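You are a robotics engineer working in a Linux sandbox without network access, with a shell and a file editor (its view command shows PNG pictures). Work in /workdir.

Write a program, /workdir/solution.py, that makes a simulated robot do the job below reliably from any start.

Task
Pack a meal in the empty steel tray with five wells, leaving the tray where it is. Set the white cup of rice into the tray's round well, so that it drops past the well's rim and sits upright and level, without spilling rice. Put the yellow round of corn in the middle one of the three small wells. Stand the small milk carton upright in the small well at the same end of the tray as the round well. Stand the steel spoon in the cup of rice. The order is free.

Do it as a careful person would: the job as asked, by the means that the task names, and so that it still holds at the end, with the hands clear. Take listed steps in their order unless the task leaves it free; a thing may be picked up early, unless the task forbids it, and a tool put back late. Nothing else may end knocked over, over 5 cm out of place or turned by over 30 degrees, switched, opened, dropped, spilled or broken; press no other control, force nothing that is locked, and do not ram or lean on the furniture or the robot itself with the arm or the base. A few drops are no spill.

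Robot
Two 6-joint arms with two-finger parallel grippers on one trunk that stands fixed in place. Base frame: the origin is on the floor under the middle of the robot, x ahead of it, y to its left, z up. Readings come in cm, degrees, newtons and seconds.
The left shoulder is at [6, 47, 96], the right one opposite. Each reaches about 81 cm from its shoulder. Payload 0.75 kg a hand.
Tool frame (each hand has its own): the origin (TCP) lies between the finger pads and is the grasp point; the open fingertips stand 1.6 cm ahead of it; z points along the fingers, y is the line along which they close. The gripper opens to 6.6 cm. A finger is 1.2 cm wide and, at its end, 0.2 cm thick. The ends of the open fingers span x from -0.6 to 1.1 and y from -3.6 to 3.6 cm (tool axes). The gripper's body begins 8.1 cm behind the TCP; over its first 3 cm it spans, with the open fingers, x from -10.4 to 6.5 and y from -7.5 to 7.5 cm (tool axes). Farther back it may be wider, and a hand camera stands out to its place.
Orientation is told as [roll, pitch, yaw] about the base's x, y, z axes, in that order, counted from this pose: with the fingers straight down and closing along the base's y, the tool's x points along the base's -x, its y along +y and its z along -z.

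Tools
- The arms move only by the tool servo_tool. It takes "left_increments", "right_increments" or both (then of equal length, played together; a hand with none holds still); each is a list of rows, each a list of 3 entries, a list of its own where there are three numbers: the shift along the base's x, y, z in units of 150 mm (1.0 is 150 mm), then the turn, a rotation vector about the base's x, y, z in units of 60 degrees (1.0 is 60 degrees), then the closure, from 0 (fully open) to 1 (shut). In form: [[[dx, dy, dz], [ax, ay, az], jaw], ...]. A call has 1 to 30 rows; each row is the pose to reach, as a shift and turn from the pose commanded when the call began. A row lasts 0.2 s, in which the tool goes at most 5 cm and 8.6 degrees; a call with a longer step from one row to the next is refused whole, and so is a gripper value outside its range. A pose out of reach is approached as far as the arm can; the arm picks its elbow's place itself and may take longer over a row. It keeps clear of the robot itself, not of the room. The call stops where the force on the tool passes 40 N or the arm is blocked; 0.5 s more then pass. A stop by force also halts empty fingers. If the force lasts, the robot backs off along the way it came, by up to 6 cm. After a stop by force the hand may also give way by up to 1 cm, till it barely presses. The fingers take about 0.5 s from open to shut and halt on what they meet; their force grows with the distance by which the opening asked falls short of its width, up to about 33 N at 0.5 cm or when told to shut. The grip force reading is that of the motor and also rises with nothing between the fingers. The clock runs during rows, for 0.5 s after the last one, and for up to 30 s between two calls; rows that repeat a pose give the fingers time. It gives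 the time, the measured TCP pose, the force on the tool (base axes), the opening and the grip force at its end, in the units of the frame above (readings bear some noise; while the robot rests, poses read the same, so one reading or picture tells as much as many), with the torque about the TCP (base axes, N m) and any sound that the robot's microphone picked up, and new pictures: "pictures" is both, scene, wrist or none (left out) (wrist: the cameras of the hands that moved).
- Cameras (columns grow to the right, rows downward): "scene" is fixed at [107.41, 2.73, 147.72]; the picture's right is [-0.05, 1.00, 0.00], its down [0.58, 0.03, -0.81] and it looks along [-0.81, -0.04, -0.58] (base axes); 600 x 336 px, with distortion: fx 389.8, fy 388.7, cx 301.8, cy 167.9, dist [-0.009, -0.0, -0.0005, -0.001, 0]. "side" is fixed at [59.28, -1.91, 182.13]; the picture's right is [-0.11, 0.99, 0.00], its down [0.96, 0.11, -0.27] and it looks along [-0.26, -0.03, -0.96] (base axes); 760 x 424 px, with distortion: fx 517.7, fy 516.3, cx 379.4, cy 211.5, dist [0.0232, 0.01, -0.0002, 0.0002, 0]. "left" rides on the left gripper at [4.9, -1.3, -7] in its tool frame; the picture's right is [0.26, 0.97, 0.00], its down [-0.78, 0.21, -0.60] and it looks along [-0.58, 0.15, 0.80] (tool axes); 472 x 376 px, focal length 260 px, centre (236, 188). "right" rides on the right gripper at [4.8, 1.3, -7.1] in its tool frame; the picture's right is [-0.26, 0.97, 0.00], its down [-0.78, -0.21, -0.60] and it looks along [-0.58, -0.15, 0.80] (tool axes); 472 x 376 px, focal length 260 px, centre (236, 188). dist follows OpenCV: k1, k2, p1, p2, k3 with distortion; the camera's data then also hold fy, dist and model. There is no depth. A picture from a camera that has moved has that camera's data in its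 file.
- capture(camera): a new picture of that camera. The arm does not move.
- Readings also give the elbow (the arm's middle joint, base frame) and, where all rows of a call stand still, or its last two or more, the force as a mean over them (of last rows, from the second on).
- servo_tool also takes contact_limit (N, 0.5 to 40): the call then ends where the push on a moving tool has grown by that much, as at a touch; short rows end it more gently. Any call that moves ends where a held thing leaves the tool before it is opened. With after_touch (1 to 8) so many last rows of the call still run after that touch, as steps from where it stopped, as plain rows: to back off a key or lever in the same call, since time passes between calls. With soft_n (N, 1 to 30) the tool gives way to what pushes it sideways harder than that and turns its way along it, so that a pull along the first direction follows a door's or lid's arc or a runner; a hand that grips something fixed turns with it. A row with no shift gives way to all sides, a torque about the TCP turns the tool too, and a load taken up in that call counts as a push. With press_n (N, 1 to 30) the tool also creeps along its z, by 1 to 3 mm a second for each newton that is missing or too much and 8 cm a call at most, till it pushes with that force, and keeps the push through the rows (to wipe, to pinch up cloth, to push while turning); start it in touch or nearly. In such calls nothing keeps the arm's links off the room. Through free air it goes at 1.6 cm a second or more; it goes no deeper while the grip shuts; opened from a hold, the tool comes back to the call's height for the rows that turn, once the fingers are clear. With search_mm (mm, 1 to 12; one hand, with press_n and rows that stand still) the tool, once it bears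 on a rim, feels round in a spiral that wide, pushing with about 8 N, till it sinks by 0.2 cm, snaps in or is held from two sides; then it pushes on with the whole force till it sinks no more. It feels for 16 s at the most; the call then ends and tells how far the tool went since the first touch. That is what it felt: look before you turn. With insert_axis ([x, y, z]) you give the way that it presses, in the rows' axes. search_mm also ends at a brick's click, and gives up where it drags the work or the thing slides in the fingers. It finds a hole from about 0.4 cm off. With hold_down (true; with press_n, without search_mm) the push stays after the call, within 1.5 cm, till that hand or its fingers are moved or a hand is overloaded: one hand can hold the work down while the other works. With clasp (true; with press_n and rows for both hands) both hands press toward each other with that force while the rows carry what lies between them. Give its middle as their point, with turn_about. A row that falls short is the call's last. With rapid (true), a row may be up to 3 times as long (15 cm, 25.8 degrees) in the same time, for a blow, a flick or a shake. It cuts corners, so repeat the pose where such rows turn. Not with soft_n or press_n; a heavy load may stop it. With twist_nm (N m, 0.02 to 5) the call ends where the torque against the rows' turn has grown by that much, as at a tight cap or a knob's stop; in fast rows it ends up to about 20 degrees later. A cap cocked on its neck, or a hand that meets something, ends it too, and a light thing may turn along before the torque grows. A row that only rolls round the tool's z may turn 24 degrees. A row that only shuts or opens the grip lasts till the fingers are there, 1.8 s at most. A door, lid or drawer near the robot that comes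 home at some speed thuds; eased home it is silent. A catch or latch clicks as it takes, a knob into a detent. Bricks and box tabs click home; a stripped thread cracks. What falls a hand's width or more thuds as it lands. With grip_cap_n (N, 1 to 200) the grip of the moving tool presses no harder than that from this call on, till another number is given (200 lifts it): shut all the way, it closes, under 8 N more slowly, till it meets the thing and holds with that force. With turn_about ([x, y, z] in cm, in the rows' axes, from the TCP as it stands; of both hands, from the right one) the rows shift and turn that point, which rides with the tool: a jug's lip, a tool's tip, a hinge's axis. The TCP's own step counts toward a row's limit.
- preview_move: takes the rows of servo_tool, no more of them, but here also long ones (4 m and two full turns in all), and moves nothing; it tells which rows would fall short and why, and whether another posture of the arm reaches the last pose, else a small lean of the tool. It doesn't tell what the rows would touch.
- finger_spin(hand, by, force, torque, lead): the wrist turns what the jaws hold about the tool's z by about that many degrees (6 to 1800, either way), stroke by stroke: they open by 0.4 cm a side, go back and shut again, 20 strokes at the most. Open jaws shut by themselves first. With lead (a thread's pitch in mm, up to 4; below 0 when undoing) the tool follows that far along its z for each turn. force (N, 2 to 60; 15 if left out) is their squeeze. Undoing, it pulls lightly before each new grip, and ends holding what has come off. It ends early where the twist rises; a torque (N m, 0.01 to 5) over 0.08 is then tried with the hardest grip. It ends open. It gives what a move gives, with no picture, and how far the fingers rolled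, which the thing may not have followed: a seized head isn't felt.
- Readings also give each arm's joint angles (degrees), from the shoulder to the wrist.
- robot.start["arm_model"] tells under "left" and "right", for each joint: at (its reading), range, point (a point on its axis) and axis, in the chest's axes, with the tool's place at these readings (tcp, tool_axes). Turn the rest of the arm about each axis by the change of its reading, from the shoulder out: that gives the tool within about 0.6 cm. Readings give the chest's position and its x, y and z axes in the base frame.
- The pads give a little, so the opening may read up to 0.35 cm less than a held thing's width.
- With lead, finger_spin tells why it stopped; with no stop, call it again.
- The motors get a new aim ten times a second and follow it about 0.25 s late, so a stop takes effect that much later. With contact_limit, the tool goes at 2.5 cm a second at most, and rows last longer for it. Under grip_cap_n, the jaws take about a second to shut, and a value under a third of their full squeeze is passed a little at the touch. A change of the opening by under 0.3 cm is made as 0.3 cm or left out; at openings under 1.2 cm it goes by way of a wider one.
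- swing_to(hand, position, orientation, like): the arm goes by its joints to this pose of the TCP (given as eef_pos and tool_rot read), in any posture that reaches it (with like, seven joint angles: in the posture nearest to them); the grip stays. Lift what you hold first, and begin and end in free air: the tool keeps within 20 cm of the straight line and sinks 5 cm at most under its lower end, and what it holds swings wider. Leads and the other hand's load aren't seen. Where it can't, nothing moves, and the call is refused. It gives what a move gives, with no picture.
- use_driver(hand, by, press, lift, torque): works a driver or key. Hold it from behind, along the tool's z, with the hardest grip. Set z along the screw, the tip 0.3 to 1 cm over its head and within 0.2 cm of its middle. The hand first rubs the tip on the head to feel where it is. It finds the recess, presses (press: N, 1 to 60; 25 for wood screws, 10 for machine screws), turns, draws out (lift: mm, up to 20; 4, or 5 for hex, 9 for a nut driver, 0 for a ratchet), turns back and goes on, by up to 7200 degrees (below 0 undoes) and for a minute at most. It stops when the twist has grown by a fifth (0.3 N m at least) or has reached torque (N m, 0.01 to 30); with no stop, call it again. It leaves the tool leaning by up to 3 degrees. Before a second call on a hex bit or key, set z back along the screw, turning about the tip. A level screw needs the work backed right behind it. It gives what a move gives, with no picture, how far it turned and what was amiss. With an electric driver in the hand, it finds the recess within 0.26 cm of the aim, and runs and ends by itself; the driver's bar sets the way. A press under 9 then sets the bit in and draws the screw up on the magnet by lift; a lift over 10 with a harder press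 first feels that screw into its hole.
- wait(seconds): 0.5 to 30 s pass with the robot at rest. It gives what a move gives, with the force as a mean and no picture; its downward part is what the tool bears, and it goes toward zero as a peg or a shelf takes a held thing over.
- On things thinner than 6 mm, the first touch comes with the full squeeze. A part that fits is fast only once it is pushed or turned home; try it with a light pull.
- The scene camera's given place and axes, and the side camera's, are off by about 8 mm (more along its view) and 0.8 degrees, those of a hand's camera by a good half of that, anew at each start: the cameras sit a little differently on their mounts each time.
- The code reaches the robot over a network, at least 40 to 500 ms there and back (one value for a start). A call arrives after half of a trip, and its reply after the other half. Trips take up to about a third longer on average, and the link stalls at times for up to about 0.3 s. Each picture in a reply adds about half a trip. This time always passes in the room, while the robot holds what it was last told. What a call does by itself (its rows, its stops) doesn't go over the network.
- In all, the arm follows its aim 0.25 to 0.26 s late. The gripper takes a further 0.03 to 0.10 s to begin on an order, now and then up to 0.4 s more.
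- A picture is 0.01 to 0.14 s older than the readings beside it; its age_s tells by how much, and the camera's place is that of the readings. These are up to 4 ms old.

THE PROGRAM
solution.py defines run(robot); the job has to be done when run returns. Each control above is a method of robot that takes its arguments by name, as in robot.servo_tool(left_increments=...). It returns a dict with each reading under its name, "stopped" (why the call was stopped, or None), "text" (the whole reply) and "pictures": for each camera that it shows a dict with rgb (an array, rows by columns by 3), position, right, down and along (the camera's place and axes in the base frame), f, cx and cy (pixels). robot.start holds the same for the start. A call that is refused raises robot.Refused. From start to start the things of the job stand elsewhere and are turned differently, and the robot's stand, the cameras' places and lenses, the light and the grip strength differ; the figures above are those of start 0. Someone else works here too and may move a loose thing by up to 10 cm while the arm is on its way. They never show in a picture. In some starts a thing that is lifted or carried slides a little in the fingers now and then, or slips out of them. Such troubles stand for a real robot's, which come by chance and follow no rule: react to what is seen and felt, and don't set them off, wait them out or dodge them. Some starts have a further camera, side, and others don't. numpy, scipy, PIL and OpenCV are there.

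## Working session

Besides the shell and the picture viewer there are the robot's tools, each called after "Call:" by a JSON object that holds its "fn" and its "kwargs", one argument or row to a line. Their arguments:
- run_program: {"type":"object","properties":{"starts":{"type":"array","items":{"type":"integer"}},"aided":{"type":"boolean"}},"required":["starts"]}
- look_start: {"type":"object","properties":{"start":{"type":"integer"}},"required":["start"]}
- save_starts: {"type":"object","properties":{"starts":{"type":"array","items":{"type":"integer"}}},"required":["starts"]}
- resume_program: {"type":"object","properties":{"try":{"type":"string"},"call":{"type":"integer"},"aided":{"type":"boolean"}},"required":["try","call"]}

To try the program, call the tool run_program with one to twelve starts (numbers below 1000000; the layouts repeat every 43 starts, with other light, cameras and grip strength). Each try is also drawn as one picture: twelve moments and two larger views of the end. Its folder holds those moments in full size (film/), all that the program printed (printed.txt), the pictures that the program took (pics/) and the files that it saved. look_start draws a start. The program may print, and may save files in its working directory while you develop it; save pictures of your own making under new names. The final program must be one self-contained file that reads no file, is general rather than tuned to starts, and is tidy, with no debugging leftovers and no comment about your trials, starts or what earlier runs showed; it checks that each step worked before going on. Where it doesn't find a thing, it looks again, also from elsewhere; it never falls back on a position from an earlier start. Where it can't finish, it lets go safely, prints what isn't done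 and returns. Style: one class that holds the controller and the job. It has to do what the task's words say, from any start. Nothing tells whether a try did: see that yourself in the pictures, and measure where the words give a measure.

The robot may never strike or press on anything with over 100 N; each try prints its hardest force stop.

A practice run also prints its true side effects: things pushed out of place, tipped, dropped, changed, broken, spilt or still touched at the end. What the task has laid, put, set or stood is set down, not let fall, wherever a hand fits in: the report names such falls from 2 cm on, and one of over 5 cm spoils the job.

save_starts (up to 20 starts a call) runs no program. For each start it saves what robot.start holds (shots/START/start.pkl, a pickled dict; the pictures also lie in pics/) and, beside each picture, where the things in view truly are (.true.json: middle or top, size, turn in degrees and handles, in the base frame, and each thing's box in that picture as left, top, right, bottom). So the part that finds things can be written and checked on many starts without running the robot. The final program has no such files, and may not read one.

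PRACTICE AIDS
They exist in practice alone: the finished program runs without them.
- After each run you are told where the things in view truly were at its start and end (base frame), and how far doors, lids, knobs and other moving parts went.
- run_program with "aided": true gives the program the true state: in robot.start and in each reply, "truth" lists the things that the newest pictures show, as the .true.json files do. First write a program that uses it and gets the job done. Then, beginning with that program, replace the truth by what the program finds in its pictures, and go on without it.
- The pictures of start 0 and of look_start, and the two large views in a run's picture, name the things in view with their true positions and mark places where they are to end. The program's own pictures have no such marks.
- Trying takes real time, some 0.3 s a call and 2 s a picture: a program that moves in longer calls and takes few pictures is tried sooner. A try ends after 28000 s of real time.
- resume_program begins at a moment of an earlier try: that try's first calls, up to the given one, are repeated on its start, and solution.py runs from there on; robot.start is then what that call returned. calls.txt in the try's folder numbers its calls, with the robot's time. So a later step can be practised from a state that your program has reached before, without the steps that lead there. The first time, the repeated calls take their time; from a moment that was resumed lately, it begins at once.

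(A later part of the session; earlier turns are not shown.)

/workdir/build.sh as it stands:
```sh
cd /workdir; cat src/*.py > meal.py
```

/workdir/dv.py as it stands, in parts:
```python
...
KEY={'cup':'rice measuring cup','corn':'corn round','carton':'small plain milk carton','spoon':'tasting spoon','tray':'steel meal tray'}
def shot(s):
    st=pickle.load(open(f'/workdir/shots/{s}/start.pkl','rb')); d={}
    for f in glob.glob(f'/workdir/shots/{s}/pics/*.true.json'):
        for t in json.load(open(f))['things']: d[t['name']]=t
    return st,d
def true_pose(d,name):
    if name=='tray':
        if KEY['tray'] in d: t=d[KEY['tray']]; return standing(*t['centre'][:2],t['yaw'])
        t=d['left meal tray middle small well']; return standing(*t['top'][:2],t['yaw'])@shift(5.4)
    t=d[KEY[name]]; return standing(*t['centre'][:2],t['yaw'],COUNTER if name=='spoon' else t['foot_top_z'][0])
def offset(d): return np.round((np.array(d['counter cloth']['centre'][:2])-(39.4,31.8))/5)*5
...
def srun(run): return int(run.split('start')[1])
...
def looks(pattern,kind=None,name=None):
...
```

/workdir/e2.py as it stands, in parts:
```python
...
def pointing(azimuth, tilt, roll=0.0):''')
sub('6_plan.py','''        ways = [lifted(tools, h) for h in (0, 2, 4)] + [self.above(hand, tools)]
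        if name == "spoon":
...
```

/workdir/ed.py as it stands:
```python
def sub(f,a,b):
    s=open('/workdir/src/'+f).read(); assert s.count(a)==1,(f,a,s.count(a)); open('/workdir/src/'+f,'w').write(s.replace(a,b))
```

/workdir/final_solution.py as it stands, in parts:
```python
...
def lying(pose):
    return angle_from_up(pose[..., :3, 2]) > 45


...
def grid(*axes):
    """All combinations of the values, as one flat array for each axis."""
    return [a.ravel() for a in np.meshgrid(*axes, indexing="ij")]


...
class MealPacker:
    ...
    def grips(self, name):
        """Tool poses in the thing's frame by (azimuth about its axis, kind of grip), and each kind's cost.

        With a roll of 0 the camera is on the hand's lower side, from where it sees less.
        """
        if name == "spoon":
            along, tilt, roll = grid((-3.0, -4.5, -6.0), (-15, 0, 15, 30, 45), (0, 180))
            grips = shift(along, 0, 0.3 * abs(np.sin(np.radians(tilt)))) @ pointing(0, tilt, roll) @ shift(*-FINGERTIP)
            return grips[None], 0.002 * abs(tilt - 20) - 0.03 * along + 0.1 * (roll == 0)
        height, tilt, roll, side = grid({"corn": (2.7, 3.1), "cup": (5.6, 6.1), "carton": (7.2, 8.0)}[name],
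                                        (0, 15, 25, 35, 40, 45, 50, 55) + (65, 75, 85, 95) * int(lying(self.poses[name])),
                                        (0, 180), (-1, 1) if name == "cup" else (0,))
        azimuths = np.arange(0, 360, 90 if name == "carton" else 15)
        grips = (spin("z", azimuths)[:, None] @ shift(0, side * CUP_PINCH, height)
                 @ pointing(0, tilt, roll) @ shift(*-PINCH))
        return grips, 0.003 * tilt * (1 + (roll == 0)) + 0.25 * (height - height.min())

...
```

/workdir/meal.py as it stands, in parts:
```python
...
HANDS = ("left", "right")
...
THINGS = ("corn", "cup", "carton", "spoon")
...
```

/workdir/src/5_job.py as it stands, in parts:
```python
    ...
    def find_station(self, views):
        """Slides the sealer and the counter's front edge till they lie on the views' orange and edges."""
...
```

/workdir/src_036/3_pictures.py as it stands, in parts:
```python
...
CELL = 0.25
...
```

Call:
{"fn": "run_program", "kwargs": {
  "starts": [248,249,250,251,252,253,254,255,256,257]
}}

```text
start 248: the program ran to its end; ended at 463 s after 252 calls; force stops 3, the hardest at 40 N; side effects: none; picture: runs/048_start248/film.png
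truly, at the start (base frame, cm): rice measuring cup middle [33.8, -22.3, 88.5], turned 31.0 degrees; left meal tray round well top [65.6, 3.8, 85.3], turned 87.0 degrees; corn round middle [42.5, 27.5, 86.8], turned -117.0 degrees; left meal tray middle small well top [56.5, -5.8, 85.3], turned 87.0 degrees; small plain milk carton middle [31.2, 10.7, 89.7], turned -47.0 degrees; left meal tray corner well top [65.8, -6.2, 85.3], turned 87.0 degrees; tasting spoon middle [31.8, -6.3, 85.2], turned 83.0 degrees; steel meal tray middle [56.8, -0.4, 87.3], turned 87.0 degrees; counter cloth middle [39.4, 41.8, 85.1], its own corners [[49.5, 35.9, 85.1], [49.4, 36.1, 85.3], [29.4, 36.4, 85.2], [29.5, 36.1, 85.1]], 52% lying open; cup sealer lever middle [65.2, -35.0, 110.3], turned to -0.0 degrees (shut 0.0, open 63.0)
truly, at the end (base frame, cm): rice measuring cup middle [65.5, 4.3, 88.9], turned 97.0 degrees; left meal tray round well top [65.6, 3.8, 85.3], turned 87.0 degrees; corn round middle [56.4, -5.7, 87.1], turned -122.0 degrees; left meal tray middle small well top [56.5, -5.8, 85.3], turned 87.0 degrees; small plain milk carton middle [66.3, -5.6, 90.1], turned -49.0 degrees; left meal tray corner well top [65.8, -6.2, 85.3], turned 87.0 degrees; tasting spoon middle [61.6, 3.8, 93.1], turned 2.0 degrees; counter cloth middle [39.4, 41.8, 85.1], its own corners [[49.5, 35.9, 85.1], [49.4, 36.1, 85.3], [29.4, 36.4, 85.2], [29.5, 36.1, 85.1]], 52% lying open; cup sealer switch middle [48.7, -49.5, 89.0], turned to 0.0 degrees (shut 0.0, open 90.0); cup sealer lever middle [65.2, -35.0, 110.3], turned to -0.0 degrees (shut 0.0, open 63.0); label printer start button middle [58.3, 50.0, 93.2], slid to -0.0 (shut 0.0, open 0.5)
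truly, parts that move: cup sealer lever turns from 0 (shut) to 63 (open) degrees: -0 at the start, -0 to -0 on the way, -0 at the end; label printer start button slides from 0 (shut) to 5 (open) mm: -0 at the start, -0 to -0 on the way, -0 at the end; cup sealer switch turns from 0 (shut) to 90 (open) degrees: 0 at the start, 0 to 0 on the way, 0 at the end; packing counter third column first drawer slides from 0 (shut) to 432 (open) mm: 0 at the start, 0 to 0 on the way, 0 at the end; sealing film roll turns from 0 (shut) to 360 (open) degrees: 0 at the start, 0 to 0 on the way, 0 at the end

start 249: the program ran to its end; ended at 343 s after 167 calls; force stops 0; side effects: none; picture: runs/048_start249/film.png
truly, at the start (base frame, cm): rice measuring cup middle [54.5, -18.3, 88.5], turned -51.0 degrees; left meal tray round well top [51.6, 0.4, 85.3], turned -90.0 degrees; corn round middle [47.6, 27.2, 86.8], turned -94.0 degrees; left meal tray middle small well top [60.2, 10.4, 85.3], turned -90.0 degrees; small plain milk carton middle [38.1, 23.4, 89.7], turned 75.0 degrees; left meal tray corner well top [50.9, 10.4, 85.3], turned -90.0 degrees; tasting spoon middle [40.1, 3.2, 85.2], turned -84.0 degrees; cup sealer switch middle [48.7, -54.5, 89.0], turned to 0.0 degrees (shut 0.0, open 90.0); counter cloth middle [39.4, 36.9, 85.1], its own corners [[49.5, 30.9, 85.1], [49.4, 31.1, 85.3], [29.4, 31.4, 85.2], [29.4, 31.1, 85.1]], 52% lying open; steel meal tray middle [60.2, 5.0, 87.3], turned -90.0 degrees; cup sealer lever middle [65.2, -40.0, 110.3], turned to -0.0 degrees (shut 0.0, open 63.0); label printer start button middle [58.3, 45.0, 93.2], slid to -0.0 (shut 0.0, open 0.5)
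truly, at the end (base frame, cm): rice measuring cup middle [52.1, 0.5, 88.9], turned -52.0 degrees; left meal tray round well top [51.7, 0.5, 85.3], turned -90.0 degrees; corn round middle [60.2, 10.5, 87.1], turned -89.0 degrees; left meal tray middle small well top [60.3, 10.5, 85.3], turned -90.0 degrees; small plain milk carton middle [51.4, 10.6, 90.1], turned 90.0 degrees; left meal tray corner well top [51.0, 10.5, 85.3], turned -90.0 degrees; tasting spoon middle [48.2, 0.4, 93.1], turned 1.0 degrees; counter cloth middle [39.4, 36.9, 85.1], its own corners [[49.5, 30.9, 85.1], [49.4, 31.1, 85.3], [29.4, 31.4, 85.2], [29.4, 31.1, 85.1]], 52% lying open; label printer start button middle [58.3, 45.0, 93.2], slid to -0.0 (shut 0.0, open 0.5); cup sealer lever middle [65.2, -40.0, 110.3], turned to -0.0 degrees (shut 0.0, open 63.0); cup sealer switch middle [48.7, -54.5, 89.0], turned to 0.0 degrees (shut 0.0, open 90.0)
truly, parts that move: cup sealer switch turns from 0 (shut) to 90 (open) degrees: 0 at the start, 0 to 0 on the way, 0 at the end; cup sealer lever turns from 0 (shut) to 63 (open) degrees: -0 at the start, -0 to -0 on the way, -0 at the end; label printer start button slides from 0 (shut) to 5 (open) mm: -0 at the start, -0 to -0 on the way, -0 at the end; packing counter third column first drawer slides from 0 (shut) to 432 (open) mm: 0 at the start, 0 to 0 on the way, 0 at the end; sealing film roll turns from 0 (shut) to 360 (open) degrees: 0 at the start, 0 to 0 on the way, 0 at the end

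start 250: the program ran to its end; ended at 428 s after 206 calls; force stops 0; side effects: none; picture: runs/048_start250/film.png
truly, at the start (base frame, cm): rice measuring cup middle [52.0, -21.7, 88.5], turned 115.0 degrees; left meal tray round well top [54.8, -4.6, 85.3], turned -90.0 degrees; corn round middle [54.0, 22.8, 86.8], turned 2.0 degrees; left meal tray middle small well top [63.4, 5.4, 85.3], turned -90.0 degrees; small plain milk carton middle [36.9, 18.9, 89.7], turned 90.0 degrees; left meal tray corner well top [54.1, 5.4, 85.3], turned -90.0 degrees; tasting spoon middle [42.1, 3.5, 85.2], turned 85.0 degrees; cup sealer switch middle [53.7, -59.5, 89.0], turned to 0.0 degrees (shut 0.0, open 90.0); counter cloth middle [44.4, 31.9, 85.1], its own corners [[54.5, 25.9, 85.1], [54.4, 26.1, 85.3], [34.4, 26.4, 85.2], [34.4, 26.1, 85.1]], 52% lying open; label printer start button middle [63.3, 40.0, 93.2], slid to -0.0 (shut 0.0, open 0.5); steel meal tray middle [63.4, 0.0, 87.3], turned -90.0 degrees; cup sealer lever middle [70.2, -45.0, 110.3], turned to -0.0 degrees (shut 0.0, open 63.0)
truly, at the end (base frame, cm): rice measuring cup middle [55.2, -4.7, 88.9], turned 127.0 degrees; left meal tray round well top [54.8, -4.6, 85.3], turned -90.0 degrees; corn round middle [63.8, 5.3, 87.1], turned 33.0 degrees; left meal tray middle small well top [63.4, 5.4, 85.3], turned -90.0 degrees; small plain milk carton middle [54.7, 5.3, 90.1], turned 90.0 degrees; left meal tray corner well top [54.1, 5.4, 85.3], turned -90.0 degrees; tasting spoon middle [51.7, -3.8, 92.4], turned -11.0 degrees; counter cloth middle [44.4, 31.9, 85.1], its own corners [[54.5, 25.9, 85.1], [54.4, 26.1, 85.3], [34.4, 26.4, 85.2], [34.4, 26.1,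 85.1]], 52% lying open; label printer start button middle [63.3, 40.0, 93.2], slid to -0.0 (shut 0.0, open 0.5); cup sealer lever middle [70.2, -45.0, 110.3], turned to -0.0 degrees (shut 0.0, open 63.0)
truly, parts that move: cup sealer switch turns from 0 (shut) to 90 (open) degrees: 0 at the start, 0 to 0 on the way, 0 at the end; label printer start button slides from 0 (shut) to 5 (open) mm: -0 at the start, -0 to -0 on the way, -0 at the end; cup sealer lever turns from 0 (shut) to 63 (open) degrees: -0 at the start, -0 to -0 on the way, -0 at the end; packing counter third column first drawer slides from 0 (shut) to 432 (open) mm: 0 at the start, 0 to 0 on the way, 0 at the end; sealing film roll turns from 0 (shut) to 360 (open) degrees: 0 at the start, 0 to 0 on the way, 0 at the end

start 251: the program ran to its end; ended at 382 s after 167 calls; force stops 0; side effects: none; picture: runs/048_start251/film.png
truly, at the start (base frame, cm): rice measuring cup middle [46.0, -27.9, 88.5], turned 175.0 degrees; left meal tray round well top [40.2, 0.4, 85.3], turned -90.0 degrees; corn round middle [45.0, 24.6, 86.8], turned 85.0 degrees; left meal tray middle small well top [48.8, 10.4, 85.3], turned -90.0 degrees; small plain milk carton middle [35.4, 22.2, 89.7], turned 1.0 degrees; left meal tray corner well top [39.5, 10.4, 85.3], turned -90.0 degrees; tasting spoon middle [39.4, -9.8, 85.2], turned -1.0 degrees; cup sealer switch middle [48.7, -54.5, 89.0], turned to 0.0 degrees (shut 0.0, open 90.0); steel meal tray middle [48.8, 5.0, 87.3], turned -90.0 degrees; counter cloth middle [39.4, 36.8, 85.1], its own corners [[49.5, 30.9, 85.1], [49.4, 31.1, 85.3], [29.4, 31.4, 85.2], [29.5, 31.1, 85.1]], 52% lying open
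truly, at the end (base frame, cm): rice measuring cup middle [40.7, 0.5, 88.9], turned 178.0 degrees; left meal tray round well top [40.4, 0.5, 85.3], turned -90.0 degrees; corn round middle [48.3, 11.0, 87.1], turned 122.0 degrees; left meal tray middle small well top [49.0, 10.5, 85.3], turned -90.0 degrees; small plain milk carton middle [39.7, 10.4, 90.1], turned 0.0 degrees; left meal tray corner well top [39.7, 10.5, 85.3], turned -90.0 degrees; tasting spoon middle [39.3, 4.8, 93.0], turned -70.0 degrees; counter cloth middle [39.4, 36.8, 85.1], its own corners [[49.5, 30.9, 85.1], [49.4, 31.1, 85.3], [29.4, 31.4, 85.2], [29.5, 31.1, 85.1]], 52% lying open; cup sealer lever middle [65.2, -40.0, 110.3], turned to -0.0 degrees (shut 0.0, open 63.0); cup sealer switch middle [48.7, -54.5, 89.0], turned to 0.0 degrees (shut 0.0, open 90.0); label printer start button middle [58.3, 45.0, 93.2], slid to -0.0 (shut 0.0, open 0.5); steel meal tray middle [49.0, 5.1, 87.3], turned -90.0 degrees
truly, parts that move: cup sealer switch turns from 0 (shut) to 90 (open) degrees: 0 at the start, 0 to 0 on the way, 0 at the end; cup sealer lever turns from 0 (shut) to 63 (open) degrees: -0 at the start, -0 to -0 on the way, -0 at the end; label printer start button slides from 0 (shut) to 5 (open) mm: -0 at the start, -0 to -0 on the way, -0 at the end; packing counter third column first drawer slides from 0 (shut) to 432 (open) mm: 0 at the start, 0 to 0 on the way, 0 at the end; sealing film roll turns from 0 (shut) to 360 (open) degrees: 0 at the start, 0 to 0 on the way, 0 at the end

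start 252: the program ran to its end; ended at 353 s after 177 calls; force stops 0; side effects: none; picture: runs/048_start252/film.png
truly, at the start (base frame, cm): rice measuring cup middle [45.1, -27.0, 88.5], turned -158.0 degrees; left meal tray round well top [47.6, 7.4, 85.3], turned -172.0 degrees; corn round middle [51.7, 23.5, 86.8], turned -54.0 degrees; left meal tray middle small well top [58.7, 0.3, 85.3], turned -172.0 degrees; small plain milk carton middle [32.6, 8.3, 89.7], turned 18.0 degrees; left meal tray corner well top [57.4, 9.5, 85.3], turned -172.0 degrees; tasting spoon middle [34.2, -12.3, 85.2], turned -93.0 degrees; steel meal tray middle [53.4, -0.5, 87.3], turned -172.0 degrees; cup sealer lever middle [65.2, -35.0, 110.3], turned to -0.0 degrees (shut 0.0, open 63.0); counter cloth middle [39.3, 41.9, 85.1], its own corners [[49.5, 35.9, 85.1], [49.4, 36.1, 85.3], [29.4, 36.4, 85.2], [29.4, 36.1, 85.1]], 52% lying open; cup sealer switch middle [48.7, -49.5, 89.0], turned to 0.0 degrees (shut 0.0, open 90.0)
truly, at the end (base frame, cm): rice measuring cup middle [47.8, 7.9, 88.9], turned -148.0 degrees; left meal tray round well top [47.7, 7.5, 85.3], turned -172.0 degrees; corn round middle [58.9, 0.4, 87.1], turned -108.0 degrees; left meal tray middle small well top [58.8, 0.3, 85.3], turned -172.0 degrees; small plain milk carton middle [58.2, 9.3, 90.1], turned -23.0 degrees; left meal tray corner well top [57.5, 9.6, 85.3], turned -172.0 degrees; tasting spoon middle [52.2, 7.9, 93.0], turned -180.0 degrees; counter cloth middle [39.3, 41.9, 85.1], its own corners [[49.5, 35.9, 85.1], [49.4, 36.1, 85.3], [29.4, 36.4, 85.2], [29.4, 36.1, 85.1]], 52% lying open; cup sealer switch middle [48.7, -49.5, 89.0], turned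 to 0.0 degrees (shut 0.0, open 90.0); cup sealer lever middle [65.2, -35.0, 110.3], turned to -0.0 degrees (shut 0.0, open 63.0); label printer start button middle [58.3, 50.0, 93.2], slid to -0.0 (shut 0.0, open 0.5)
truly, parts that move: cup sealer lever turns from 0 (shut) to 63 (open) degrees: -0 at the start, -0 to -0 on the way, -0 at the end; cup sealer switch turns from 0 (shut) to 90 (open) degrees: 0 at the start, 0 to 0 on the way, 0 at the end; label printer start button slides from 0 (shut) to 5 (open) mm: -0 at the start, -0 to -0 on the way, -0 at the end; packing counter third column first drawer slides from 0 (shut) to 432 (open) mm: 0 at the start, 0 to 0 on the way, 0 at the end; sealing film roll turns from 0 (shut) to 360 (open) degrees: 0 at the start, 0 to 0 on the way, 0 at the end

start 253: the program ran to its end; ended at 369 s after 169 calls; force stops 0; side effects: none; picture: runs/048_start253/film.png
truly, at the start (base frame, cm): rice measuring cup middle [34.0, -8.4, 88.5], turned -98.0 degrees; left meal tray round well top [68.0, 21.3, 85.3], turned 77.0 degrees; corn round middle [43.7, 41.2, 86.8], turned 52.0 degrees; left meal tray middle small well top [57.4, 13.5, 85.3], turned 77.0 degrees; small plain milk carton middle [32.8, 20.0, 89.7], turned -135.0 degrees; left meal tray corner well top [66.4, 11.4, 85.3], turned 77.0 degrees; tasting spoon middle [38.6, 10.6, 85.2], turned 90.0 degrees; cup sealer switch middle [48.7, -39.5, 89.0], turned to 0.0 degrees (shut 0.0, open 90.0); steel meal tray middle [58.6, 18.8, 87.3], turned 77.0 degrees; counter cloth middle [39.4, 51.8, 85.1], its own corners [[49.5, 45.9, 85.1], [49.4, 46.1, 85.3], [29.4, 46.4, 85.2], [29.5, 46.1, 85.1]], 52% lying open; cup sealer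 lever middle [65.2, -25.0, 110.3], turned to -0.0 degrees (shut 0.0, open 63.0)
truly, at the end (base frame, cm): rice measuring cup middle [67.9, 21.5, 88.9], turned -77.0 degrees; left meal tray round well top [68.0, 21.3, 85.3], turned 77.0 degrees; corn round middle [57.3, 13.7, 87.1], turned 33.0 degrees; left meal tray middle small well top [57.4, 13.5, 85.3], turned 77.0 degrees; small plain milk carton middle [66.5, 11.2, 90.1], turned 171.0 degrees; left meal tray corner well top [66.4, 11.4, 85.3], turned 77.0 degrees; tasting spoon middle [70.3, 18.5, 92.0], turned 129.0 degrees; cup sealer switch middle [48.7, -39.5, 89.0], turned to 0.0 degrees (shut 0.0, open 90.0); counter cloth middle [39.4, 51.8, 85.1], its own corners [[49.5, 45.9, 85.1], [49.4, 46.1, 85.3], [29.4, 46.4, 85.2], [29.5, 46.1, 85.1]], 52% lying open; cup sealer lever middle [65.2, -25.0, 110.3], turned to -0.0 degrees (shut 0.0, open 63.0); steel meal tray middle [58.6, 18.8, 87.3], turned 77.0 degrees
truly, parts that move: cup sealer switch turns from 0 (shut) to 90 (open) degrees: 0 at the start, 0 to 0 on the way, 0 at the end; cup sealer lever turns from 0 (shut) to 63 (open) degrees: -0 at the start, -0 to -0 on the way, -0 at the end; label printer start button slides from 0 (shut) to 5 (open) mm: -0 at the start, -0 to -0 on the way, -0 at the end; packing counter third column first drawer slides from 0 (shut) to 432 (open) mm: 0 at the start, 0 to 0 on the way, 0 at the end; sealing film roll turns from 0 (shut) to 360 (open) degrees: 0 at the start, 0 to 0 on the way, 0 at the end

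start 254: the program ran to its end; ended at 383 s after 205 calls; force stops 0; side effects: none; picture: runs/048_start254/film.png
truly, at the start (base frame, cm): rice measuring cup middle [42.5, -34.7, 88.5], turned 14.0 degrees; left meal tray round well top [51.1, -14.3, 85.3], turned -91.0 degrees; corn round middle [45.5, 19.8, 86.8], turned 11.0 degrees; left meal tray middle small well top [59.9, -4.5, 85.3], turned -91.0 degrees; small plain milk carton middle [36.0, 5.8, 89.7], turned 53.0 degrees; left meal tray corner well top [50.6, -4.3, 85.3], turned -91.0 degrees; tasting spoon middle [35.9, -11.6, 85.2], turned 146.0 degrees; counter cloth middle [39.4, 31.9, 85.1], its own corners [[49.5, 25.9, 85.1], [49.4, 26.1, 85.3], [29.4, 26.4, 85.2], [29.4, 26.1, 85.1]], 52% lying open; steel meal tray middle [59.8, -9.9, 87.3], turned -91.0 degrees; cup sealer lever middle [65.2, -45.0, 110.3], turned to -0.0 degrees (shut 0.0, open 63.0)
truly, at the end (base frame, cm): rice measuring cup middle [51.3, -14.2, 88.9], turned 13.0 degrees; left meal tray round well top [51.1, -14.3, 85.3], turned -91.0 degrees; corn round middle [60.0, -4.3, 87.1], turned -28.0 degrees; left meal tray middle small well top [59.9, -4.5, 85.3], turned -91.0 degrees; small plain milk carton middle [50.7, -4.1, 90.1], turned 94.0 degrees; left meal tray corner well top [50.6, -4.3, 85.3], turned -91.0 degrees; tasting spoon middle [55.1, -16.6, 93.0], turned 148.0 degrees; counter cloth middle [39.4, 31.9, 85.1], its own corners [[49.5, 25.9, 85.1], [49.4, 26.1, 85.3], [29.4, 26.4, 85.2], [29.4, 26.1, 85.1]], 52% lying open; label printer start button middle [58.3, 40.0, 93.2], slid to -0.0 (shut 0.0, open 0.5); cup sealer lever middle [65.2, -45.0, 110.3], turned to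 -0.0 degrees (shut 0.0, open 63.0); cup sealer switch middle [48.7, -59.5, 89.0], turned to 0.0 degrees (shut 0.0, open 90.0)
truly, parts that move: cup sealer lever turns from 0 (shut) to 63 (open) degrees: -0 at the start, -0 to -0 on the way, -0 at the end; label printer start button slides from 0 (shut) to 5 (open) mm: -0 at the start, -0 to -0 on the way, -0 at the end; cup sealer switch turns from 0 (shut) to 90 (open) degrees: 0 at the start, 0 to 0 on the way, 0 at the end; packing counter third column first drawer slides from 0 (shut) to 432 (open) mm: 0 at the start, 0 to 0 on the way, 0 at the end; sealing film roll turns from 0 (shut) to 360 (open) degrees: 0 at the start, 0 to 0 on the way, 0 at the end

start 255: the program ran to its end; ended at 332 s after 173 calls; force stops 0; side effects: none; picture: runs/048_start255/film.png
truly, at the start (base frame, cm): rice measuring cup middle [35.4, -22.4, 88.5], turned -4.0 degrees; left meal tray round well top [49.7, -4.6, 85.3], turned -90.0 degrees; corn round middle [45.6, 16.2, 86.8], turned -42.0 degrees; left meal tray middle small well top [58.3, 5.4, 85.3], turned -90.0 degrees; small plain milk carton middle [31.4, 12.0, 89.7], turned -28.0 degrees; left meal tray corner well top [49.0, 5.4, 85.3], turned -90.0 degrees; tasting spoon middle [34.5, -1.4, 85.2], turned 25.0 degrees; counter cloth middle [39.4, 31.9, 85.1], its own corners [[49.5, 25.9, 85.1], [49.4, 26.1, 85.3], [29.4, 26.4, 85.2], [29.4, 26.1, 85.1]], 52% lying open; steel meal tray middle [58.3, 0.0, 87.3], turned -90.0 degrees
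truly, at the end (base frame, cm): rice measuring cup middle [50.3, -4.3, 88.9], turned -24.0 degrees; left meal tray round well top [49.9, -4.3, 85.3], turned -90.0 degrees; corn round middle [58.5, 5.6, 87.1], turned -8.0 degrees; left meal tray middle small well top [58.5, 5.7, 85.3], turned -90.0 degrees; small plain milk carton middle [50.1, 5.6, 90.1], turned -1.0 degrees; left meal tray corner well top [49.2, 5.7, 85.3], turned -90.0 degrees; tasting spoon middle [50.8, 0.3, 93.1], turned -100.0 degrees; counter cloth middle [39.4, 31.9, 85.1], its own corners [[49.5, 25.9, 85.1], [49.4, 26.1, 85.3], [29.4, 26.4, 85.2], [29.4, 26.1, 85.1]], 52% lying open; label printer start button middle [58.3, 40.0, 93.2], slid to -0.0 (shut 0.0, open 0.5); cup sealer lever middle [65.2, -45.0, 110.3], turned to -0.0 degrees (shut 0.0, open 63.0); cup sealer switch middle [48.7, -59.5, 89.0], turned to 0.0 degrees (shut 0.0, open 90.0)
truly, parts that move: label printer start button slides from 0 (shut) to 5 (open) mm: -0 at the start, -0 to -0 on the way, -0 at the end; cup sealer lever turns from 0 (shut) to 63 (open) degrees: -0 at the start, -0 to -0 on the way, -0 at the end; cup sealer switch turns from 0 (shut) to 90 (open) degrees: 0 at the start, 0 to 0 on the way, 0 at the end; packing counter third column first drawer slides from 0 (shut) to 432 (open) mm: 0 at the start, 0 to 0 on the way, 0 at the end; sealing film roll turns from 0 (shut) to 360 (open) degrees: 0 at the start, 0 to 0 on the way, 0 at the end

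start 256: the program ran to its end; ended at 403 s after 203 calls; force stops 0; side effects: none; picture: runs/048_start256/film.png
truly, at the start (base frame, cm): rice measuring cup middle [45.3, -34.0, 88.5], turned 91.0 degrees; left meal tray round well top [57.7, -0.1, 85.3], turned 132.0 degrees; corn round middle [47.3, 17.1, 86.8], turned -114.0 degrees; left meal tray middle small well top [57.9, -13.2, 85.3], turned 132.0 degrees; small plain milk carton middle [32.0, 12.1, 89.7], turned -14.0 degrees; left meal tray corner well top [64.8, -7.1, 85.3], turned 132.0 degrees; tasting spoon middle [32.1, -5.4, 85.2], turned 90.0 degrees; steel meal tray middle [54.3, -9.2, 87.3], turned 132.0 degrees; counter cloth middle [39.4, 31.8, 85.1], its own corners [[49.5, 25.9, 85.1], [49.4, 26.1, 85.3], [29.4, 26.4, 85.2], [29.5, 26.1, 85.1]], 52% lying open; cup sealer lever middle [65.2, -45.0, 110.3], turned to -0.0 degrees (shut 0.0, open 63.0); cup sealer switch middle [48.7, -59.5, 89.0], turned to 0.0 degrees (shut 0.0, open 90.0)
truly, at the end (base frame, cm): rice measuring cup middle [57.8, -0.3, 88.9], turned 73.0 degrees; left meal tray round well top [57.7, -0.1, 85.3], turned 131.0 degrees; corn round middle [58.0, -13.7, 87.1], turned -156.0 degrees; left meal tray middle small well top [57.8, -13.3, 85.3], turned 131.0 degrees; small plain milk carton middle [64.9, -7.2, 90.1], turned -44.0 degrees; left meal tray corner well top [64.8, -7.2, 85.3], turned 131.0 degrees; tasting spoon middle [53.7, -0.6, 93.2], turned 3.0 degrees; counter cloth middle [39.4, 31.8, 85.1], its own corners [[49.5, 25.9, 85.1], [49.4, 26.1, 85.3], [29.4, 26.4, 85.2], [29.5, 26.1, 85.1]], 52% lying open; label printer start button middle [58.3, 40.0, 93.2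], slid to -0.0 (shut 0.0, open 0.5); cup sealer lever middle [65.2, -45.0, 110.3], turned to -0.0 degrees (shut 0.0, open 63.0); cup sealer switch middle [48.7, -59.5, 89.0], turned to 0.0 degrees (shut 0.0, open 90.0); steel meal tray middle [54.2, -9.3, 87.3], turned 131.0 degrees
truly, parts that move: cup sealer lever turns from 0 (shut) to 63 (open) degrees: -0 at the start, -0 to -0 on the way, -0 at the end; cup sealer switch turns from 0 (shut) to 90 (open) degrees: 0 at the start, 0 to 0 on the way, 0 at the end; label printer start button slides from 0 (shut) to 5 (open) mm: -0 at the start, -0 to -0 on the way, -0 at the end; packing counter third column first drawer slides from 0 (shut) to 432 (open) mm: 0 at the start, 0 to 0 on the way, 0 at the end; sealing film roll turns from 0 (shut) to 360 (open) degrees: 0 at the start, 0 to 0 on the way, 0 at the end

start 257: the program ran to its end; ended at 330 s after 165 calls; force stops 0; side effects: none; picture: runs/048_start257/film.png
truly, at the start (base frame, cm): rice measuring cup middle [48.5, 5.2, 88.5], turned 30.0 degrees; left meal tray round well top [62.5, 32.0, 85.3], turned 100.0 degrees; corn round middle [49.2, 53.0, 86.8], turned 82.0 degrees; left meal tray middle small well top [55.7, 20.7, 85.3], turned 100.0 degrees; small plain milk carton middle [45.0, 43.4, 89.7], turned 100.0 degrees; left meal tray corner well top [64.9, 22.3, 85.3], turned 100.0 degrees; tasting spoon middle [32.7, 28.0, 85.2], turned -104.0 degrees; steel meal tray middle [54.8, 26.0, 87.3], turned 100.0 degrees; cup sealer switch middle [48.7, -29.5, 89.0], turned to 0.0 degrees (shut 0.0, open 90.0); counter cloth middle [39.4, 61.8, 85.1], its own corners [[49.5, 55.9, 85.1], [49.4, 56.1, 85.3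], [29.4, 56.4, 85.2], [29.5, 56.1, 85.1]], 52% lying open
truly, at the end (base frame, cm): rice measuring cup middle [62.4, 32.2, 88.9], turned 36.0 degrees; left meal tray round well top [62.4, 32.1, 85.3], turned 100.0 degrees; corn round middle [55.8, 20.9, 87.1], turned 92.0 degrees; left meal tray middle small well top [55.7, 20.7, 85.3], turned 100.0 degrees; small plain milk carton middle [65.1, 22.0, 90.1], turned 100.0 degrees; left meal tray corner well top [64.9, 22.4, 85.3], turned 100.0 degrees; tasting spoon middle [65.9, 34.9, 92.9], turned -138.0 degrees; cup sealer switch middle [48.7, -29.5, 89.0], turned to 0.0 degrees (shut 0.0, open 90.0); steel meal tray middle [54.8, 26.1, 87.3], turned 100.0 degrees; counter cloth middle [39.4, 61.8, 85.1], its own corners [[49.5, 55.9, 85.1], [49.4, 56.1, 85.3], [29.4, 56.4, 85.2], [29.5, 56.1, 85.1]], 52% lying open; cup sealer lever middle [65.2, -15.0, 110.3], turned to -0.0 degrees (shut 0.0, open 63.0)
truly, parts that move: cup sealer switch turns from 0 (shut) to 90 (open) degrees: 0 at the start, 0 to 0 on the way, 0 at the end; cup sealer lever turns from 0 (shut) to 63 (open) degrees: -0 at the start, -0 to -0 on the way, -0 at the end; label printer start button slides from 0 (shut) to 5 (open) mm: -0 at the start, -0 to -0 on the way, -0 at the end; sealing film roll turns from 0 (shut) to 360 (open) degrees: 0 at the start, 0 to 0 on the way, 0 at the end
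```

```bash
cd /workdir && python rep.py runs/048* | cut -c1-200; sed -n 1254p final_solution.py
```

```text
== 048_start248  minlik 0.48 The meal is packed. cpu 83 t 463.4
   [110 t217] load cup [ 34.21 -21.46  97.25] y4 t21 0.45 [ 1.14 -0.63  2.22  5.91 20.2   3.19] 1.51
   [111 t220] stop left stopped in row 7 (left hand): the force on the tool passed its limit at 40 N (the readings [  66.    49.7   33.9  -19.1   54.9 -153.6]
   [113 t224] stop left stopped in row 9 (left hand): the force on the tool passed its limit at 40 N (the readings [  58.8   44.2   37.3  -16.5   57.1 -155.1]
   Setback: the cup can't be set down as it is held.
   [155 t291] load cup [62.41 23.96 97.11] y92 t10 0.59 [ 0.3  -0.22  1.24  5.57  8.7   3.04] 1.66
   [197 t361] stop right stopped in row 5 (right hand): the force on the tool passed its limit at 40 N (the reading [ 32.1  50.3  43.4  14.6  33.7 -18.1]
== 048_start249  minlik 0.44 The meal is packed. cpu 58 t 342.8
== 048_start250  minlik 0.35 The meal is packed. cpu 64 t 427.5
   [81 t186] stop right stopped in row 5 (right hand): the held thing left the tool; the commanded pose is now the [ 24.5  21.9  71.4  29.5  76.7 114.8]
   Setback: the right arm stopped in row 5 (right hand): the held thing left the tool.
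== 048_start251  minlik 0.43 The meal is packed. cpu 63 t 381.9
== 048_start252  minlik 0.37 The meal is packed. cpu 59 t 352.4
== 048_start253  minlik 0.41 The meal is packed. cpu 52 t 368.5
   [160 t345] at put spoon [-0.52  0.18 -1.67 -0.11  0.1  -0.59] 3.20
== 048_start254  minlik 0.49 The meal is packed. cpu 60 t 382.7
== 048_start255  minlik 0.37 The meal is packed. cpu 56 t 332.4
== 048_start256  minlik 0.44 The meal is packed. cpu 73 t 403.2
== 048_start257  minlik 0.41 The meal is packed. cpu 54 t 330.3
                                        (0, 15, 25, 35, 40, 45, 50, 55) + (65, 75, 85, 95) * int(lying(self.poses[name])),
```

```bash
cd /workdir && cat > e3.py <<'EOF'
from ed import sub
sub('6_plan.py','''        height, tilt, roll, side = grid({"corn": (2.7, 3.1), "cup": (5.6, 6.1), "carton": (7.2, 8.0)}[name],
                                        (0, 15, 25, 35, 40, 45, 50, 55) + (65, 75, 85, 95) * int(lying(self.poses[name])),
                                        (0, 180), (-1, 1) if name == "cup" else (0,))
''','''        heights = {"corn": (2.7, 3.1), "cup": (5.6, 6.1), "carton": (7.2, 8.0)}[name]
        tilts = (0, 15, 25, 35, 40, 45, 50, 55) + ((65, 75, 85, 95) if lying(self.poses[name]) else ())
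        height, tilt, roll, side = grid(heights, tilts, (0, 180), (-1, 1) if name == "cup" else (0,))
''')
EOF
python e3.py && sh build.sh && python final.py && cp final_solution.py solution.py && cp -r src src_049 && cat src/3_pictures.py && grep -n "^$" -A1 solution.py | grep -c . ; python - <<'EOF'
import re
s=open('/workdir/solution.py').read()
print([s[:m.start()].count('\n')+1 for m in re.finditer(r'\n\n\n +\S',s)], [s[:m.start()].count('\n')+1 for m in re.finditer(r'\n\n\n\n',s)])
print([l for l in s.split('\n') if 'print(' in l or 'open(' in l or 'import ' in l])
EOF
```

```text
1673 lines; longer than 120: []
# ---------------------------------------------------------------- pictures
# A view is a record of one picture: its lens, its camera's pose and the maps drawn from it.

def camera_pose(picture):
    u, _, v = np.linalg.svd(np.array([picture[k] for k in ("right", "down", "along")], float).T)
    pose = shift(*picture["position"])
    pose[:3, :3] = u @ v
    return pose


def make_view(name, picture):
    rgb = np.asarray(picture["rgb"])[..., :3].astype(np.float32) / 255
    smooth = cv2.GaussianBlur(np.sqrt(rgb + 0.02), (0, 0), 0.8)
    gx, gy = cv2.Sobel(smooth, -1, 1, 0) / 8, cv2.Sobel(smooth, -1, 0, 1) / 8
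    # Edges are kept with their angle doubled, so that it doesn't matter which side is brighter.
    edges = np.dstack([(gx * gx - gy * gy).mean(2), (2 * gx * gy).mean(2)])
    strength = np.sqrt(norm(edges)) + 1e-6
    angle = np.arctan2(edges[..., 1], edges[..., 0]) / 2
    faint = 0.004 + 1.5 * np.percentile(strength[rgb.min(2) < 0.95], 40)
    crest = cv2.Canny(*((strength * f(angle) * 1e4).astype(np.int16) for f in (np.cos, np.sin)),
                      faint * 4e3, faint * 6e3, L2gradient=True) > 0
    lines = edges * (crest / (strength ** 2 + faint ** 2))[..., None]
    return Record(name=name, rgb=rgb, edges=edges, lines=lines.astype(np.float32), faint=faint,
                  given=camera_pose(picture), pose=camera_pose(picture),
                  focal=np.array([picture["f"], picture.get("fy", picture["f"])], float),
                  centre=np.array([picture["cx"], picture["cy"]], float),
                  lens=picture.get("dist", (0,) * 5), free=np.ones(rgb.shape[:2], np.float32), tray_fit=0.0)


def ramp(value, width):
    """Goes from 0 to 1 as the value passes zero."""
    return np.clip(value / width + 0.5, 0, 1)


def colour_mask(view, colour):
    """How surely each pixel has this colour, from 0 to 1."""
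    if colour == "plain":
        return 1 - colour_mask(view, "any")
    hue, saturation, value = cv2.split(cv2.cvtColor(view.rgb, cv2.COLOR_RGB2HSV))
    if colour == "white":
        return ramp(0.35 - saturation, 0.1) * ramp(value - 0.38, 0.1)
    middle, spread, vivid, bright = {"orange": (10, 14, 0.45, 0.12), "yellow": (50, 14, 0.3, 0.12),
                                     "blue": (213, 18, 0.38, 0.12), "any": (0, 360, 0.27, 0.2)}[colour]
    return ramp(spread - abs(wrap(hue - middle)), 4) * ramp(saturation - vivid, 0.15) * ramp(value - bright, 0.05)


def project(view, points):
    """Pixels and depths of points in the base frame."""
    p = (points - view.pose[:3, 3]) @ view.pose[:3, :3]
    depth = np.maximum(p[..., 2], 0.05)
    x, y = p[..., 0] / depth, p[..., 1] / depth
    if any(view.lens):
        k1, k2, p1, p2, k3 = view.lens
        r2 = np.minimum(x * x + y * y, 2.0)
        gain = 1 + r2 * (k1 + r2 * (k2 + r2 * k3))
        x, y = (x * gain + 2 * p1 * x * y + p2 * (r2 + 2 * x * x),
                y * gain + 2 * p2 * x * y + p1 * (r2 + 2 * y * y))
    return np.stack([x, y], -1) * view.focal + view.centre, depth


def sample(image, pixels):
    """The image's values at the pixels; zero outside it."""
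    shape = pixels.shape[:-1]
    count = int(np.prod(shape))
    padded = np.zeros((count // 1024 + 1, 1024, 2), np.float32)
    padded.reshape(-1, 2)[:count] = np.clip(pixels.reshape(-1, 2), -9999, 9999)
    values = cv2.remap(image, padded, None, cv2.INTER_LINEAR)
    return values.reshape(-1, *image.shape[2:])[:count].reshape(shape + image.shape[2:])


def cover(view, points, margin=0):
    """Marks the outline of the points as hidden in the view."""
    pixels, depth = project(view, points)
    pixels = np.clip(pixels[depth > 1.5], -3000, 3000).astype(np.int32)
    if len(pixels) > 2:
        outline = cv2.convexHull(pixels)
        cv2.fillConvexPoly(view.free, outline, 0)
        if margin:
            cv2.polylines(view.free, [outline], True, 0, 2 * margin)


def cropped(view, points):
    """A copy of the view with all but the outline of the points hidden."""
    outside = Record(**{**vars(view), "free": np.ones_like(view.free)})
    cover(outside, points)
    return Record(**{**vars(view), "free": view.free * (1 - outside.free)})


def project_edges(view, pose, edge):
    """A thing's edges in the picture: base points, pixels, depths, unit normals and foreshortening."""
    points = carry(pose, edge[:, :3])
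    pixels, depth = project(view, points)
    along = project(view, carry(pose, edge[:, :3] + 0.02 * edge[:, 3:]))[0] - pixels
    length = norm(along) + 1e-9
    normal = np.stack([along[..., 1], -along[..., 0]], -1) / length[..., None]
    return points, pixels, depth, normal, np.minimum(length * depth / (0.016 * view.focal[0]), 1)


def doubled(normal):
    x, y = normal[..., 0], normal[..., 1]
    return np.stack([x * x - y * y, 2 * x * y], -1)


def pixels_per_cm(view, pose):
    return view.focal[0] / norm(pose[..., :3, 3].reshape(-1, 3).mean(0) - view.pose[:3, 3])


def edge_support(view, poses, edge, slack):
    """For each pose and edge point: its agreement with the picture, and how well it is in sight."""
    blur = float(np.clip(slack * pixels_per_cm(view, poses), 1.0, 12.0))
    field = cv2.GaussianBlur(view.lines * view.free[..., None], (0, 0), blur) * 2.5 * blur
    field /= np.maximum(norm(field), 1)[..., None]
    _, pixels, _, normal, broadside = project_edges(view, poses, edge)
    values = sample(np.dstack([field, view.free]), pixels) * broadside[..., None]
    return (values[..., :2] * doubled(normal)).sum(-1), values[..., 2]


def fit_edges(sights, pose, covariance, slacks, start=None):
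    """Moves a pose, within its covariance, till the edges of each (view, edge) lie on the picture's.

    Returns the step (as for stepped) and its covariance. slacks are the widths, in cm, within
    which edges are sought, round by round.
    """
    step = np.zeros(6) if start is None else np.array(start, float)
    prior = np.linalg.inv(covariance + 1e-8 * np.eye(6))
    offsets = np.linspace(-2.5, 2.5, 31)
    window = np.exp(-offsets ** 2 / 2)
    for slack in np.repeat(slacks, 3):
        now = stepped(pose, step)
        information, pull = prior.copy(), -prior @ step
        for view, edge in sights:
            points, pixels, depth, normal, broadside = project_edges(view, now, edge)
            width = np.maximum(slack * view.focal[0] / depth, 1.0)
            probes = pixels[:, None] + (width[:, None] * offsets)[..., None] * normal[:, None]
            square = np.maximum((sample(view.edges, probes) * doubled(normal)[:, None]).sum(-1), 0)
            clear = 2 * view.faint
            response = square / (np.sqrt(square) + 2 * clear) / clear * window * sample(view.free, probes)
            miss = width * (response @ offsets) / (response.sum(1) + 1e-9)
            found = response.sum(1) / window.sum() * np.sqrt(width)
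            weight = found / (found + 0.5) * sample(view.free, pixels) * broadside / (3 * width ** 2)
            ray = (points - view.pose[:3, 3]) @ view.pose[:3, :3] / depth[:, None]
            across = np.column_stack([normal, -(normal * ray[:, :2]).sum(1)]) @ view.pose[:3, :3].T
            across *= view.focal[0] / depth[:, None]
            slope = np.hstack([across, np.radians(np.cross(points - now[:3, 3], across))])
            information += slope.T @ (slope * weight[:, None])
            pull += slope.T @ (weight * miss)
        step = step + 1.3 * np.linalg.solve(information, pull)
    return step, np.linalg.inv(information)


def likeliest(fits):
    """The best of some (pose, likeness) pairs."""
    return max(fits, key=lambda fit: fit[1])


def surprise(steps, covariance):
    """The squared length of steps, counted in spreads."""
    return (steps @ np.linalg.inv(covariance + 1e-8 * np.eye(6)) * steps).sum(-1)


def scatter(covariance, count):
    """Steps that fill a covariance, the first of them zero."""
    values, axes = np.linalg.eigh(covariance)
    draws = np.random.default_rng(0).standard_normal((count, 6))
    draws[0] = 0
    return draws * np.sqrt(np.maximum(values, 0)) @ axes.T


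CELL = 0.25
MAP_X, MAP_Y = np.meshgrid(np.arange(22, 92, CELL), np.arange(-62, 54, CELL), indexing="ij")


def map_points(z):
    return np.dstack([MAP_X, MAP_Y, np.full_like(MAP_X, z)])


def cells_near(pose, radius):
    return np.hypot(MAP_X - pose[0, 3], MAP_Y - pose[1, 3]) < radius


def edge_map(view, z):
    """The view's edges laid out on the level plane at height z, and what of it is in sight."""
    pixels, _ = project(view, map_points(z))
    free = sample(cv2.erode(view.free, np.ones((5, 5)), borderValue=0), pixels)
    source = cv2.GaussianBlur(np.sqrt(view.rgb + 0.02), (0, 0), 0.7)
    flat = sample(source, pixels)
    gx, gy = cv2.Sobel(flat, -1, 0, 1) / 8, cv2.Sobel(flat, -1, 1, 0) / 8
    edges = np.dstack([(gx * gx - gy * gy).mean(2), (2 * gx * gy).mean(2)])
    return edges * (free / (norm(edges) + (2 * view.faint) ** 2))[..., None], free


def match_map(field, edge, yaws, slack):
    """Agreement of a flat outline with an edge map, for each yaw and cell."""
    field = cv2.GaussianBlur(field.astype(np.float32), (0, 0), slack / CELL)
    half = int(norm(edge[:, :2]).max() / CELL) + 2
    scores = []
    for yaw in yaws:
        turn = spin("z", yaw)[:2, :2]
        cells = np.round(edge[:, :2] @ turn.T / CELL).astype(int) + half
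        pattern = np.zeros((2 * half + 1, 2 * half + 1, 2), np.float32)
        np.add.at(pattern, tuple(cells.T), -doubled(edge[:, 3:5] @ turn.T) / len(edge))
        scores.append(sum(cv2.filter2D(field[..., k], -1, pattern[..., k], borderType=cv2.BORDER_CONSTANT)
                          for k in (0, 1)))
    return np.array(scores)


def peaks(scores, yaws, count, apart):
    """The best cells of match_map that lie apart: (x, y, yaw, score) for each."""
    best, which = scores.max(0), scores.argmax(0)
    found = []
    for _ in range(count):
        cell = np.unravel_index(best.argmax(), best.shape)
        found.append((MAP_X[cell], MAP_Y[cell], yaws[which[cell]], best[cell]))
        best[np.hypot(MAP_X - MAP_X[cell], MAP_Y - MAP_Y[cell]) < apart] = -np.inf
    return found


610
[1206] []
['from contextlib import contextmanager, suppress', 'from types import SimpleNamespace as Record', 'import cv2', 'import numpy as np', 'from scipy.ndimage import median_filter, minimum_filter', 'from scipy.spatial.transform import Rotation', '                print(f"Setback: {trouble}.")', '        print(f"Not done: the {\', the \'.join(missing)}." if missing else "The meal is packed.")']
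```

```bash
cd /workdir && python - <<'EOF'
from dv import *
P=[];S=[]
for s in range(43):
    st,d=shot(s)
    P+=[true_pose(d,n)[:2,3] for n in THINGS if KEY[n] in d]
    if 'counter cloth' in d: S.append(offset(d)+(50.3,-35))
P=np.array(P);S=np.array(S); print(P.min(0),P.max(0),S.min(0),S.max(0))
from ed import sub
sub('3_pictures.py','np.arange(-62, 54, CELL)','np.arange(-62, 66, CELL)')
s=open('src/5_job.py').read(); print(repr(s[-40:]),repr(open('src/6_plan.py').read()[:20]))
EOF
grep -n "corners = block" src/5_job.py; python - <<'EOF'
import pickle
L=pickle.load(open('/workdir/runs/048_start257/looks.pkl','rb')); print(L[-1]['station'])
EOF
head -5 runs/048_start257/out.txt
```

```text
[ 31.  -42.5] [59.2 53. ] [ 50.3 -40. ] [ 55.3 -15. ]
'self.surveys += 1\n        return views\n\n' '\n    # -------------'
31:        corners = block(np.arange(35, 70, 0.5), np.arange(-55, -12), [COUNTER])
[ 50. -13.  85.]
[26 t62] believe corn [49.11 53.38 86.78] y-0 t0 0.52
[26 t62] believe cup [48.25  5.42 88.55] y0 t0 0.69
[26 t62] believe carton [44.85 43.69 89.7 ] y99 t0 0.58
[26 t62] believe spoon [32.54 28.42 85.34] y-105 t0 0.55
[26 t62] plan corn left m0.49 pick[49.24 53.38 88.49] t15 put[55.78 20.99 88.81] t15 e0.0 
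```

```bash
cd /workdir && python - <<'EOF'
from ed import sub
sub('5_job.py','np.arange(35, 70, 0.5), np.arange(-55, -12)','np.arange(35, 70, 0.5), np.arange(-60, 12)')
s=open('src/5_job.py').read(); open('src/5_job.py','w').write(s.rstrip('\n')+'\n')
EOF
sh build.sh; cat > t86.py <<'EOF'
from dv import *
import sys
TR={}
for s in range(43):
    st,d=shot(s); TR[s]=offset(d)+(50.3,-35) if 'counter cloth' in d else np.array([50.3,-5])
for pat in sys.argv[1:]:
    done=set()
    for L in looks(pat,'search','corn'):
        if L.run in done: continue
        done.add(L.run); old=L.station.copy(); s=srun(L.run)%43
        first=[v for v in L.views if v.name not in HANDS]+[v for v in L.views if v.name in HANDS][:2]
        L.m.find_station(first); a=L.m.station[:2]-TR[s]
        L.m.find_station(L.views); b=L.m.station[:2]-TR[s]
        print(L.run,s,len(L.views),'old',old[:2]-TR[s],'first',a,'all',b,'<<<' if max(abs(a).max(),abs(b).max())>2.1 else '',flush=True)
EOF
timeout 570 python t86.py '048*' '033*' '032*' '031*'
```

```text
048_start248 33 12 old [-0.3 -1. ] first [-0.3 -1. ] all [-0.3 -1. ] 
048_start249 34 12 old [-0.3  0. ] first [-0.3 -1. ] all [-0.3  0. ] 
048_start250 35 12 old [-0.8  0. ] first [-0.8  1. ] all [-0.8  0. ] 
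048_start251 36 12 old [0.2 0. ] first [0.2 0. ] all [0.2 0. ] 
048_start252 37 12 old [-0.3  0. ] first [-0.3  0. ] all [-0.3  0. ] 
048_start253 38 12 old [0.2 0. ] first [-0.3 -1. ] all [0.2 0. ] 
048_start254 39 12 old [0.7 0. ] first [0.7 0. ] all [0.7 0. ] 
048_start255 40 12 old [0.2 0. ] first [0.7 0. ] all [0.2 0. ] 
048_start256 41 12 old [0.2 0. ] first [0.2 0. ] all [0.2 0. ] 
048_start257 42 12 old [-0.3 -8. ] first [-0.3  0. ] all [-0.3  0. ] 
033_start173 1 12 old [0.2 0. ] first [ 0.2 -1. ] all [0.2 0. ] 
033_start175 3 12 old [0.7 0. ] first [0.7 0. ] all [0.7 0. ] 
033_start176 4 12 old [-0.3  0. ] first [-0.3  0. ] all [-0.3  0. ] 
033_start177 5 12 old [0.7 0. ] first [0.7 0. ] all [0.7 0. ] 
033_start179 7 12 old [-0.8  0. ] first [-0.8 -1. ] all [-0.8  0. ] 
033_start183 11 12 old [0.2 0. ] first [0.2 0. ] all [0.2 0. ] 
033_start184 12 12 old [-0.3 -1. ] first [-0.3 -2. ] all [-0.3 -1. ] 
033_start185 13 12 old [0.2 0. ] first [0.2 0. ] all [0.2 0. ] 
033_start186 14 12 old [ 0.2 -1. ] first [ 0.2 -1. ] all [ 0.2 -1. ] 
033_start190 18 12 old [ 0.2 -1. ] first [ 0.2 -1. ] all [ 0.2 -1. ] 
033_start199 27 12 old [-0.3 -1. ] first [-0.3 -2. ] all [-0.3 -1. ] 
033_start204 32 12 old [0.2 1. ] first [0.2 1. ] all [0.2 1. ] 
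032_start161 32 12 old [0.2 1. ] first [0.7 1. ] all [0.2 1. ] 
032_start172 0 12 old [0.2 1. ] first [0.2 0. ] all [0.2 1. ] 
032_start174 2 12 old [0.2 1. ] first [0.2 1. ] all [0.2 1. ] 
032_start180 8 12 old [0.2 0. ] first [0.2 0. ] all [0.2 0. ] 
032_start181 9 12 old [-0.8  0. ] first [-0.8  0. ] all [-0.8  0. ] 
032_start188 16 12 old [-0.3  0. ] first [0.2 0. ] all [-0.3  0. ] 
032_start189 17 12 old [-0.3  0. ] first [-0.3  0. ] all [-0.3  0. ] 
032_start194 22 12 old [ 0.2 -2. ] first [ 0.2 -2. ] all [ 0.2 -2. ] 
032_start197 25 12 old [ 0.2 -1. ] first [0.2 0. ] all [ 0.2 -1. ] 
032_start200 28 12 old [0.2 0. ] first [0.2 0. ] all [0.2 0. ] 
032_start202 30 12 old [-0.3 -2. ] first [-0.3 -2. ] all [-0.3 -2. ] 
032_start204 32 12 old [0.2 1. ] first [0.2 1. ] all [0.2 1. ] 
031_start154 25 12 old [1.7 1. ] first [0.2 0. ] all [0.2 0. ] 
031_start155 26 12 old [ 0.7 -1. ] first [-0.3  0. ] all [-0.3  0. ] 
031_start156 27 12 old [-0.3  1. ] first [-0.3  0. ] all [-0.3  0. ] 
031_start157 28 12 old [4.7 0. ] first [ 0.2 -1. ] all [ 0.2 -1. ] 
031_start158 29 12 old [ 0.7 -1. ] first [0.2 0. ] all [0.2 0. ] 
031_start159 30 12 old [3.7 0. ] first [ 0.2 -1. ] all [ 0.2 -1. ] 
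031_start160 31 12 old [ 0.7 -1. ] first [-0.3 -1. ] all [-0.3 -1. ] 
031_start161 32 12 old [3.7 0. ] first [0.7 1. ] all [0.2 1. ] 
031_start178 6 12 old [ 3.7 -1. ] first [0.7 0. ] all [0.7 0. ] 
031_start182 10 12 old [-0.3  0. ] first [0.2 0. ] all [ 0.7 -1. ] 
031_start187 15 12 old [0.7 0. ] first [ 0.2 -1. ] all [ 0.2 -1. ] 
031_start196 24 12 old [ 2.7 -1. ] first [ 0.2 -1. ] all [0.2 0. ] 
```

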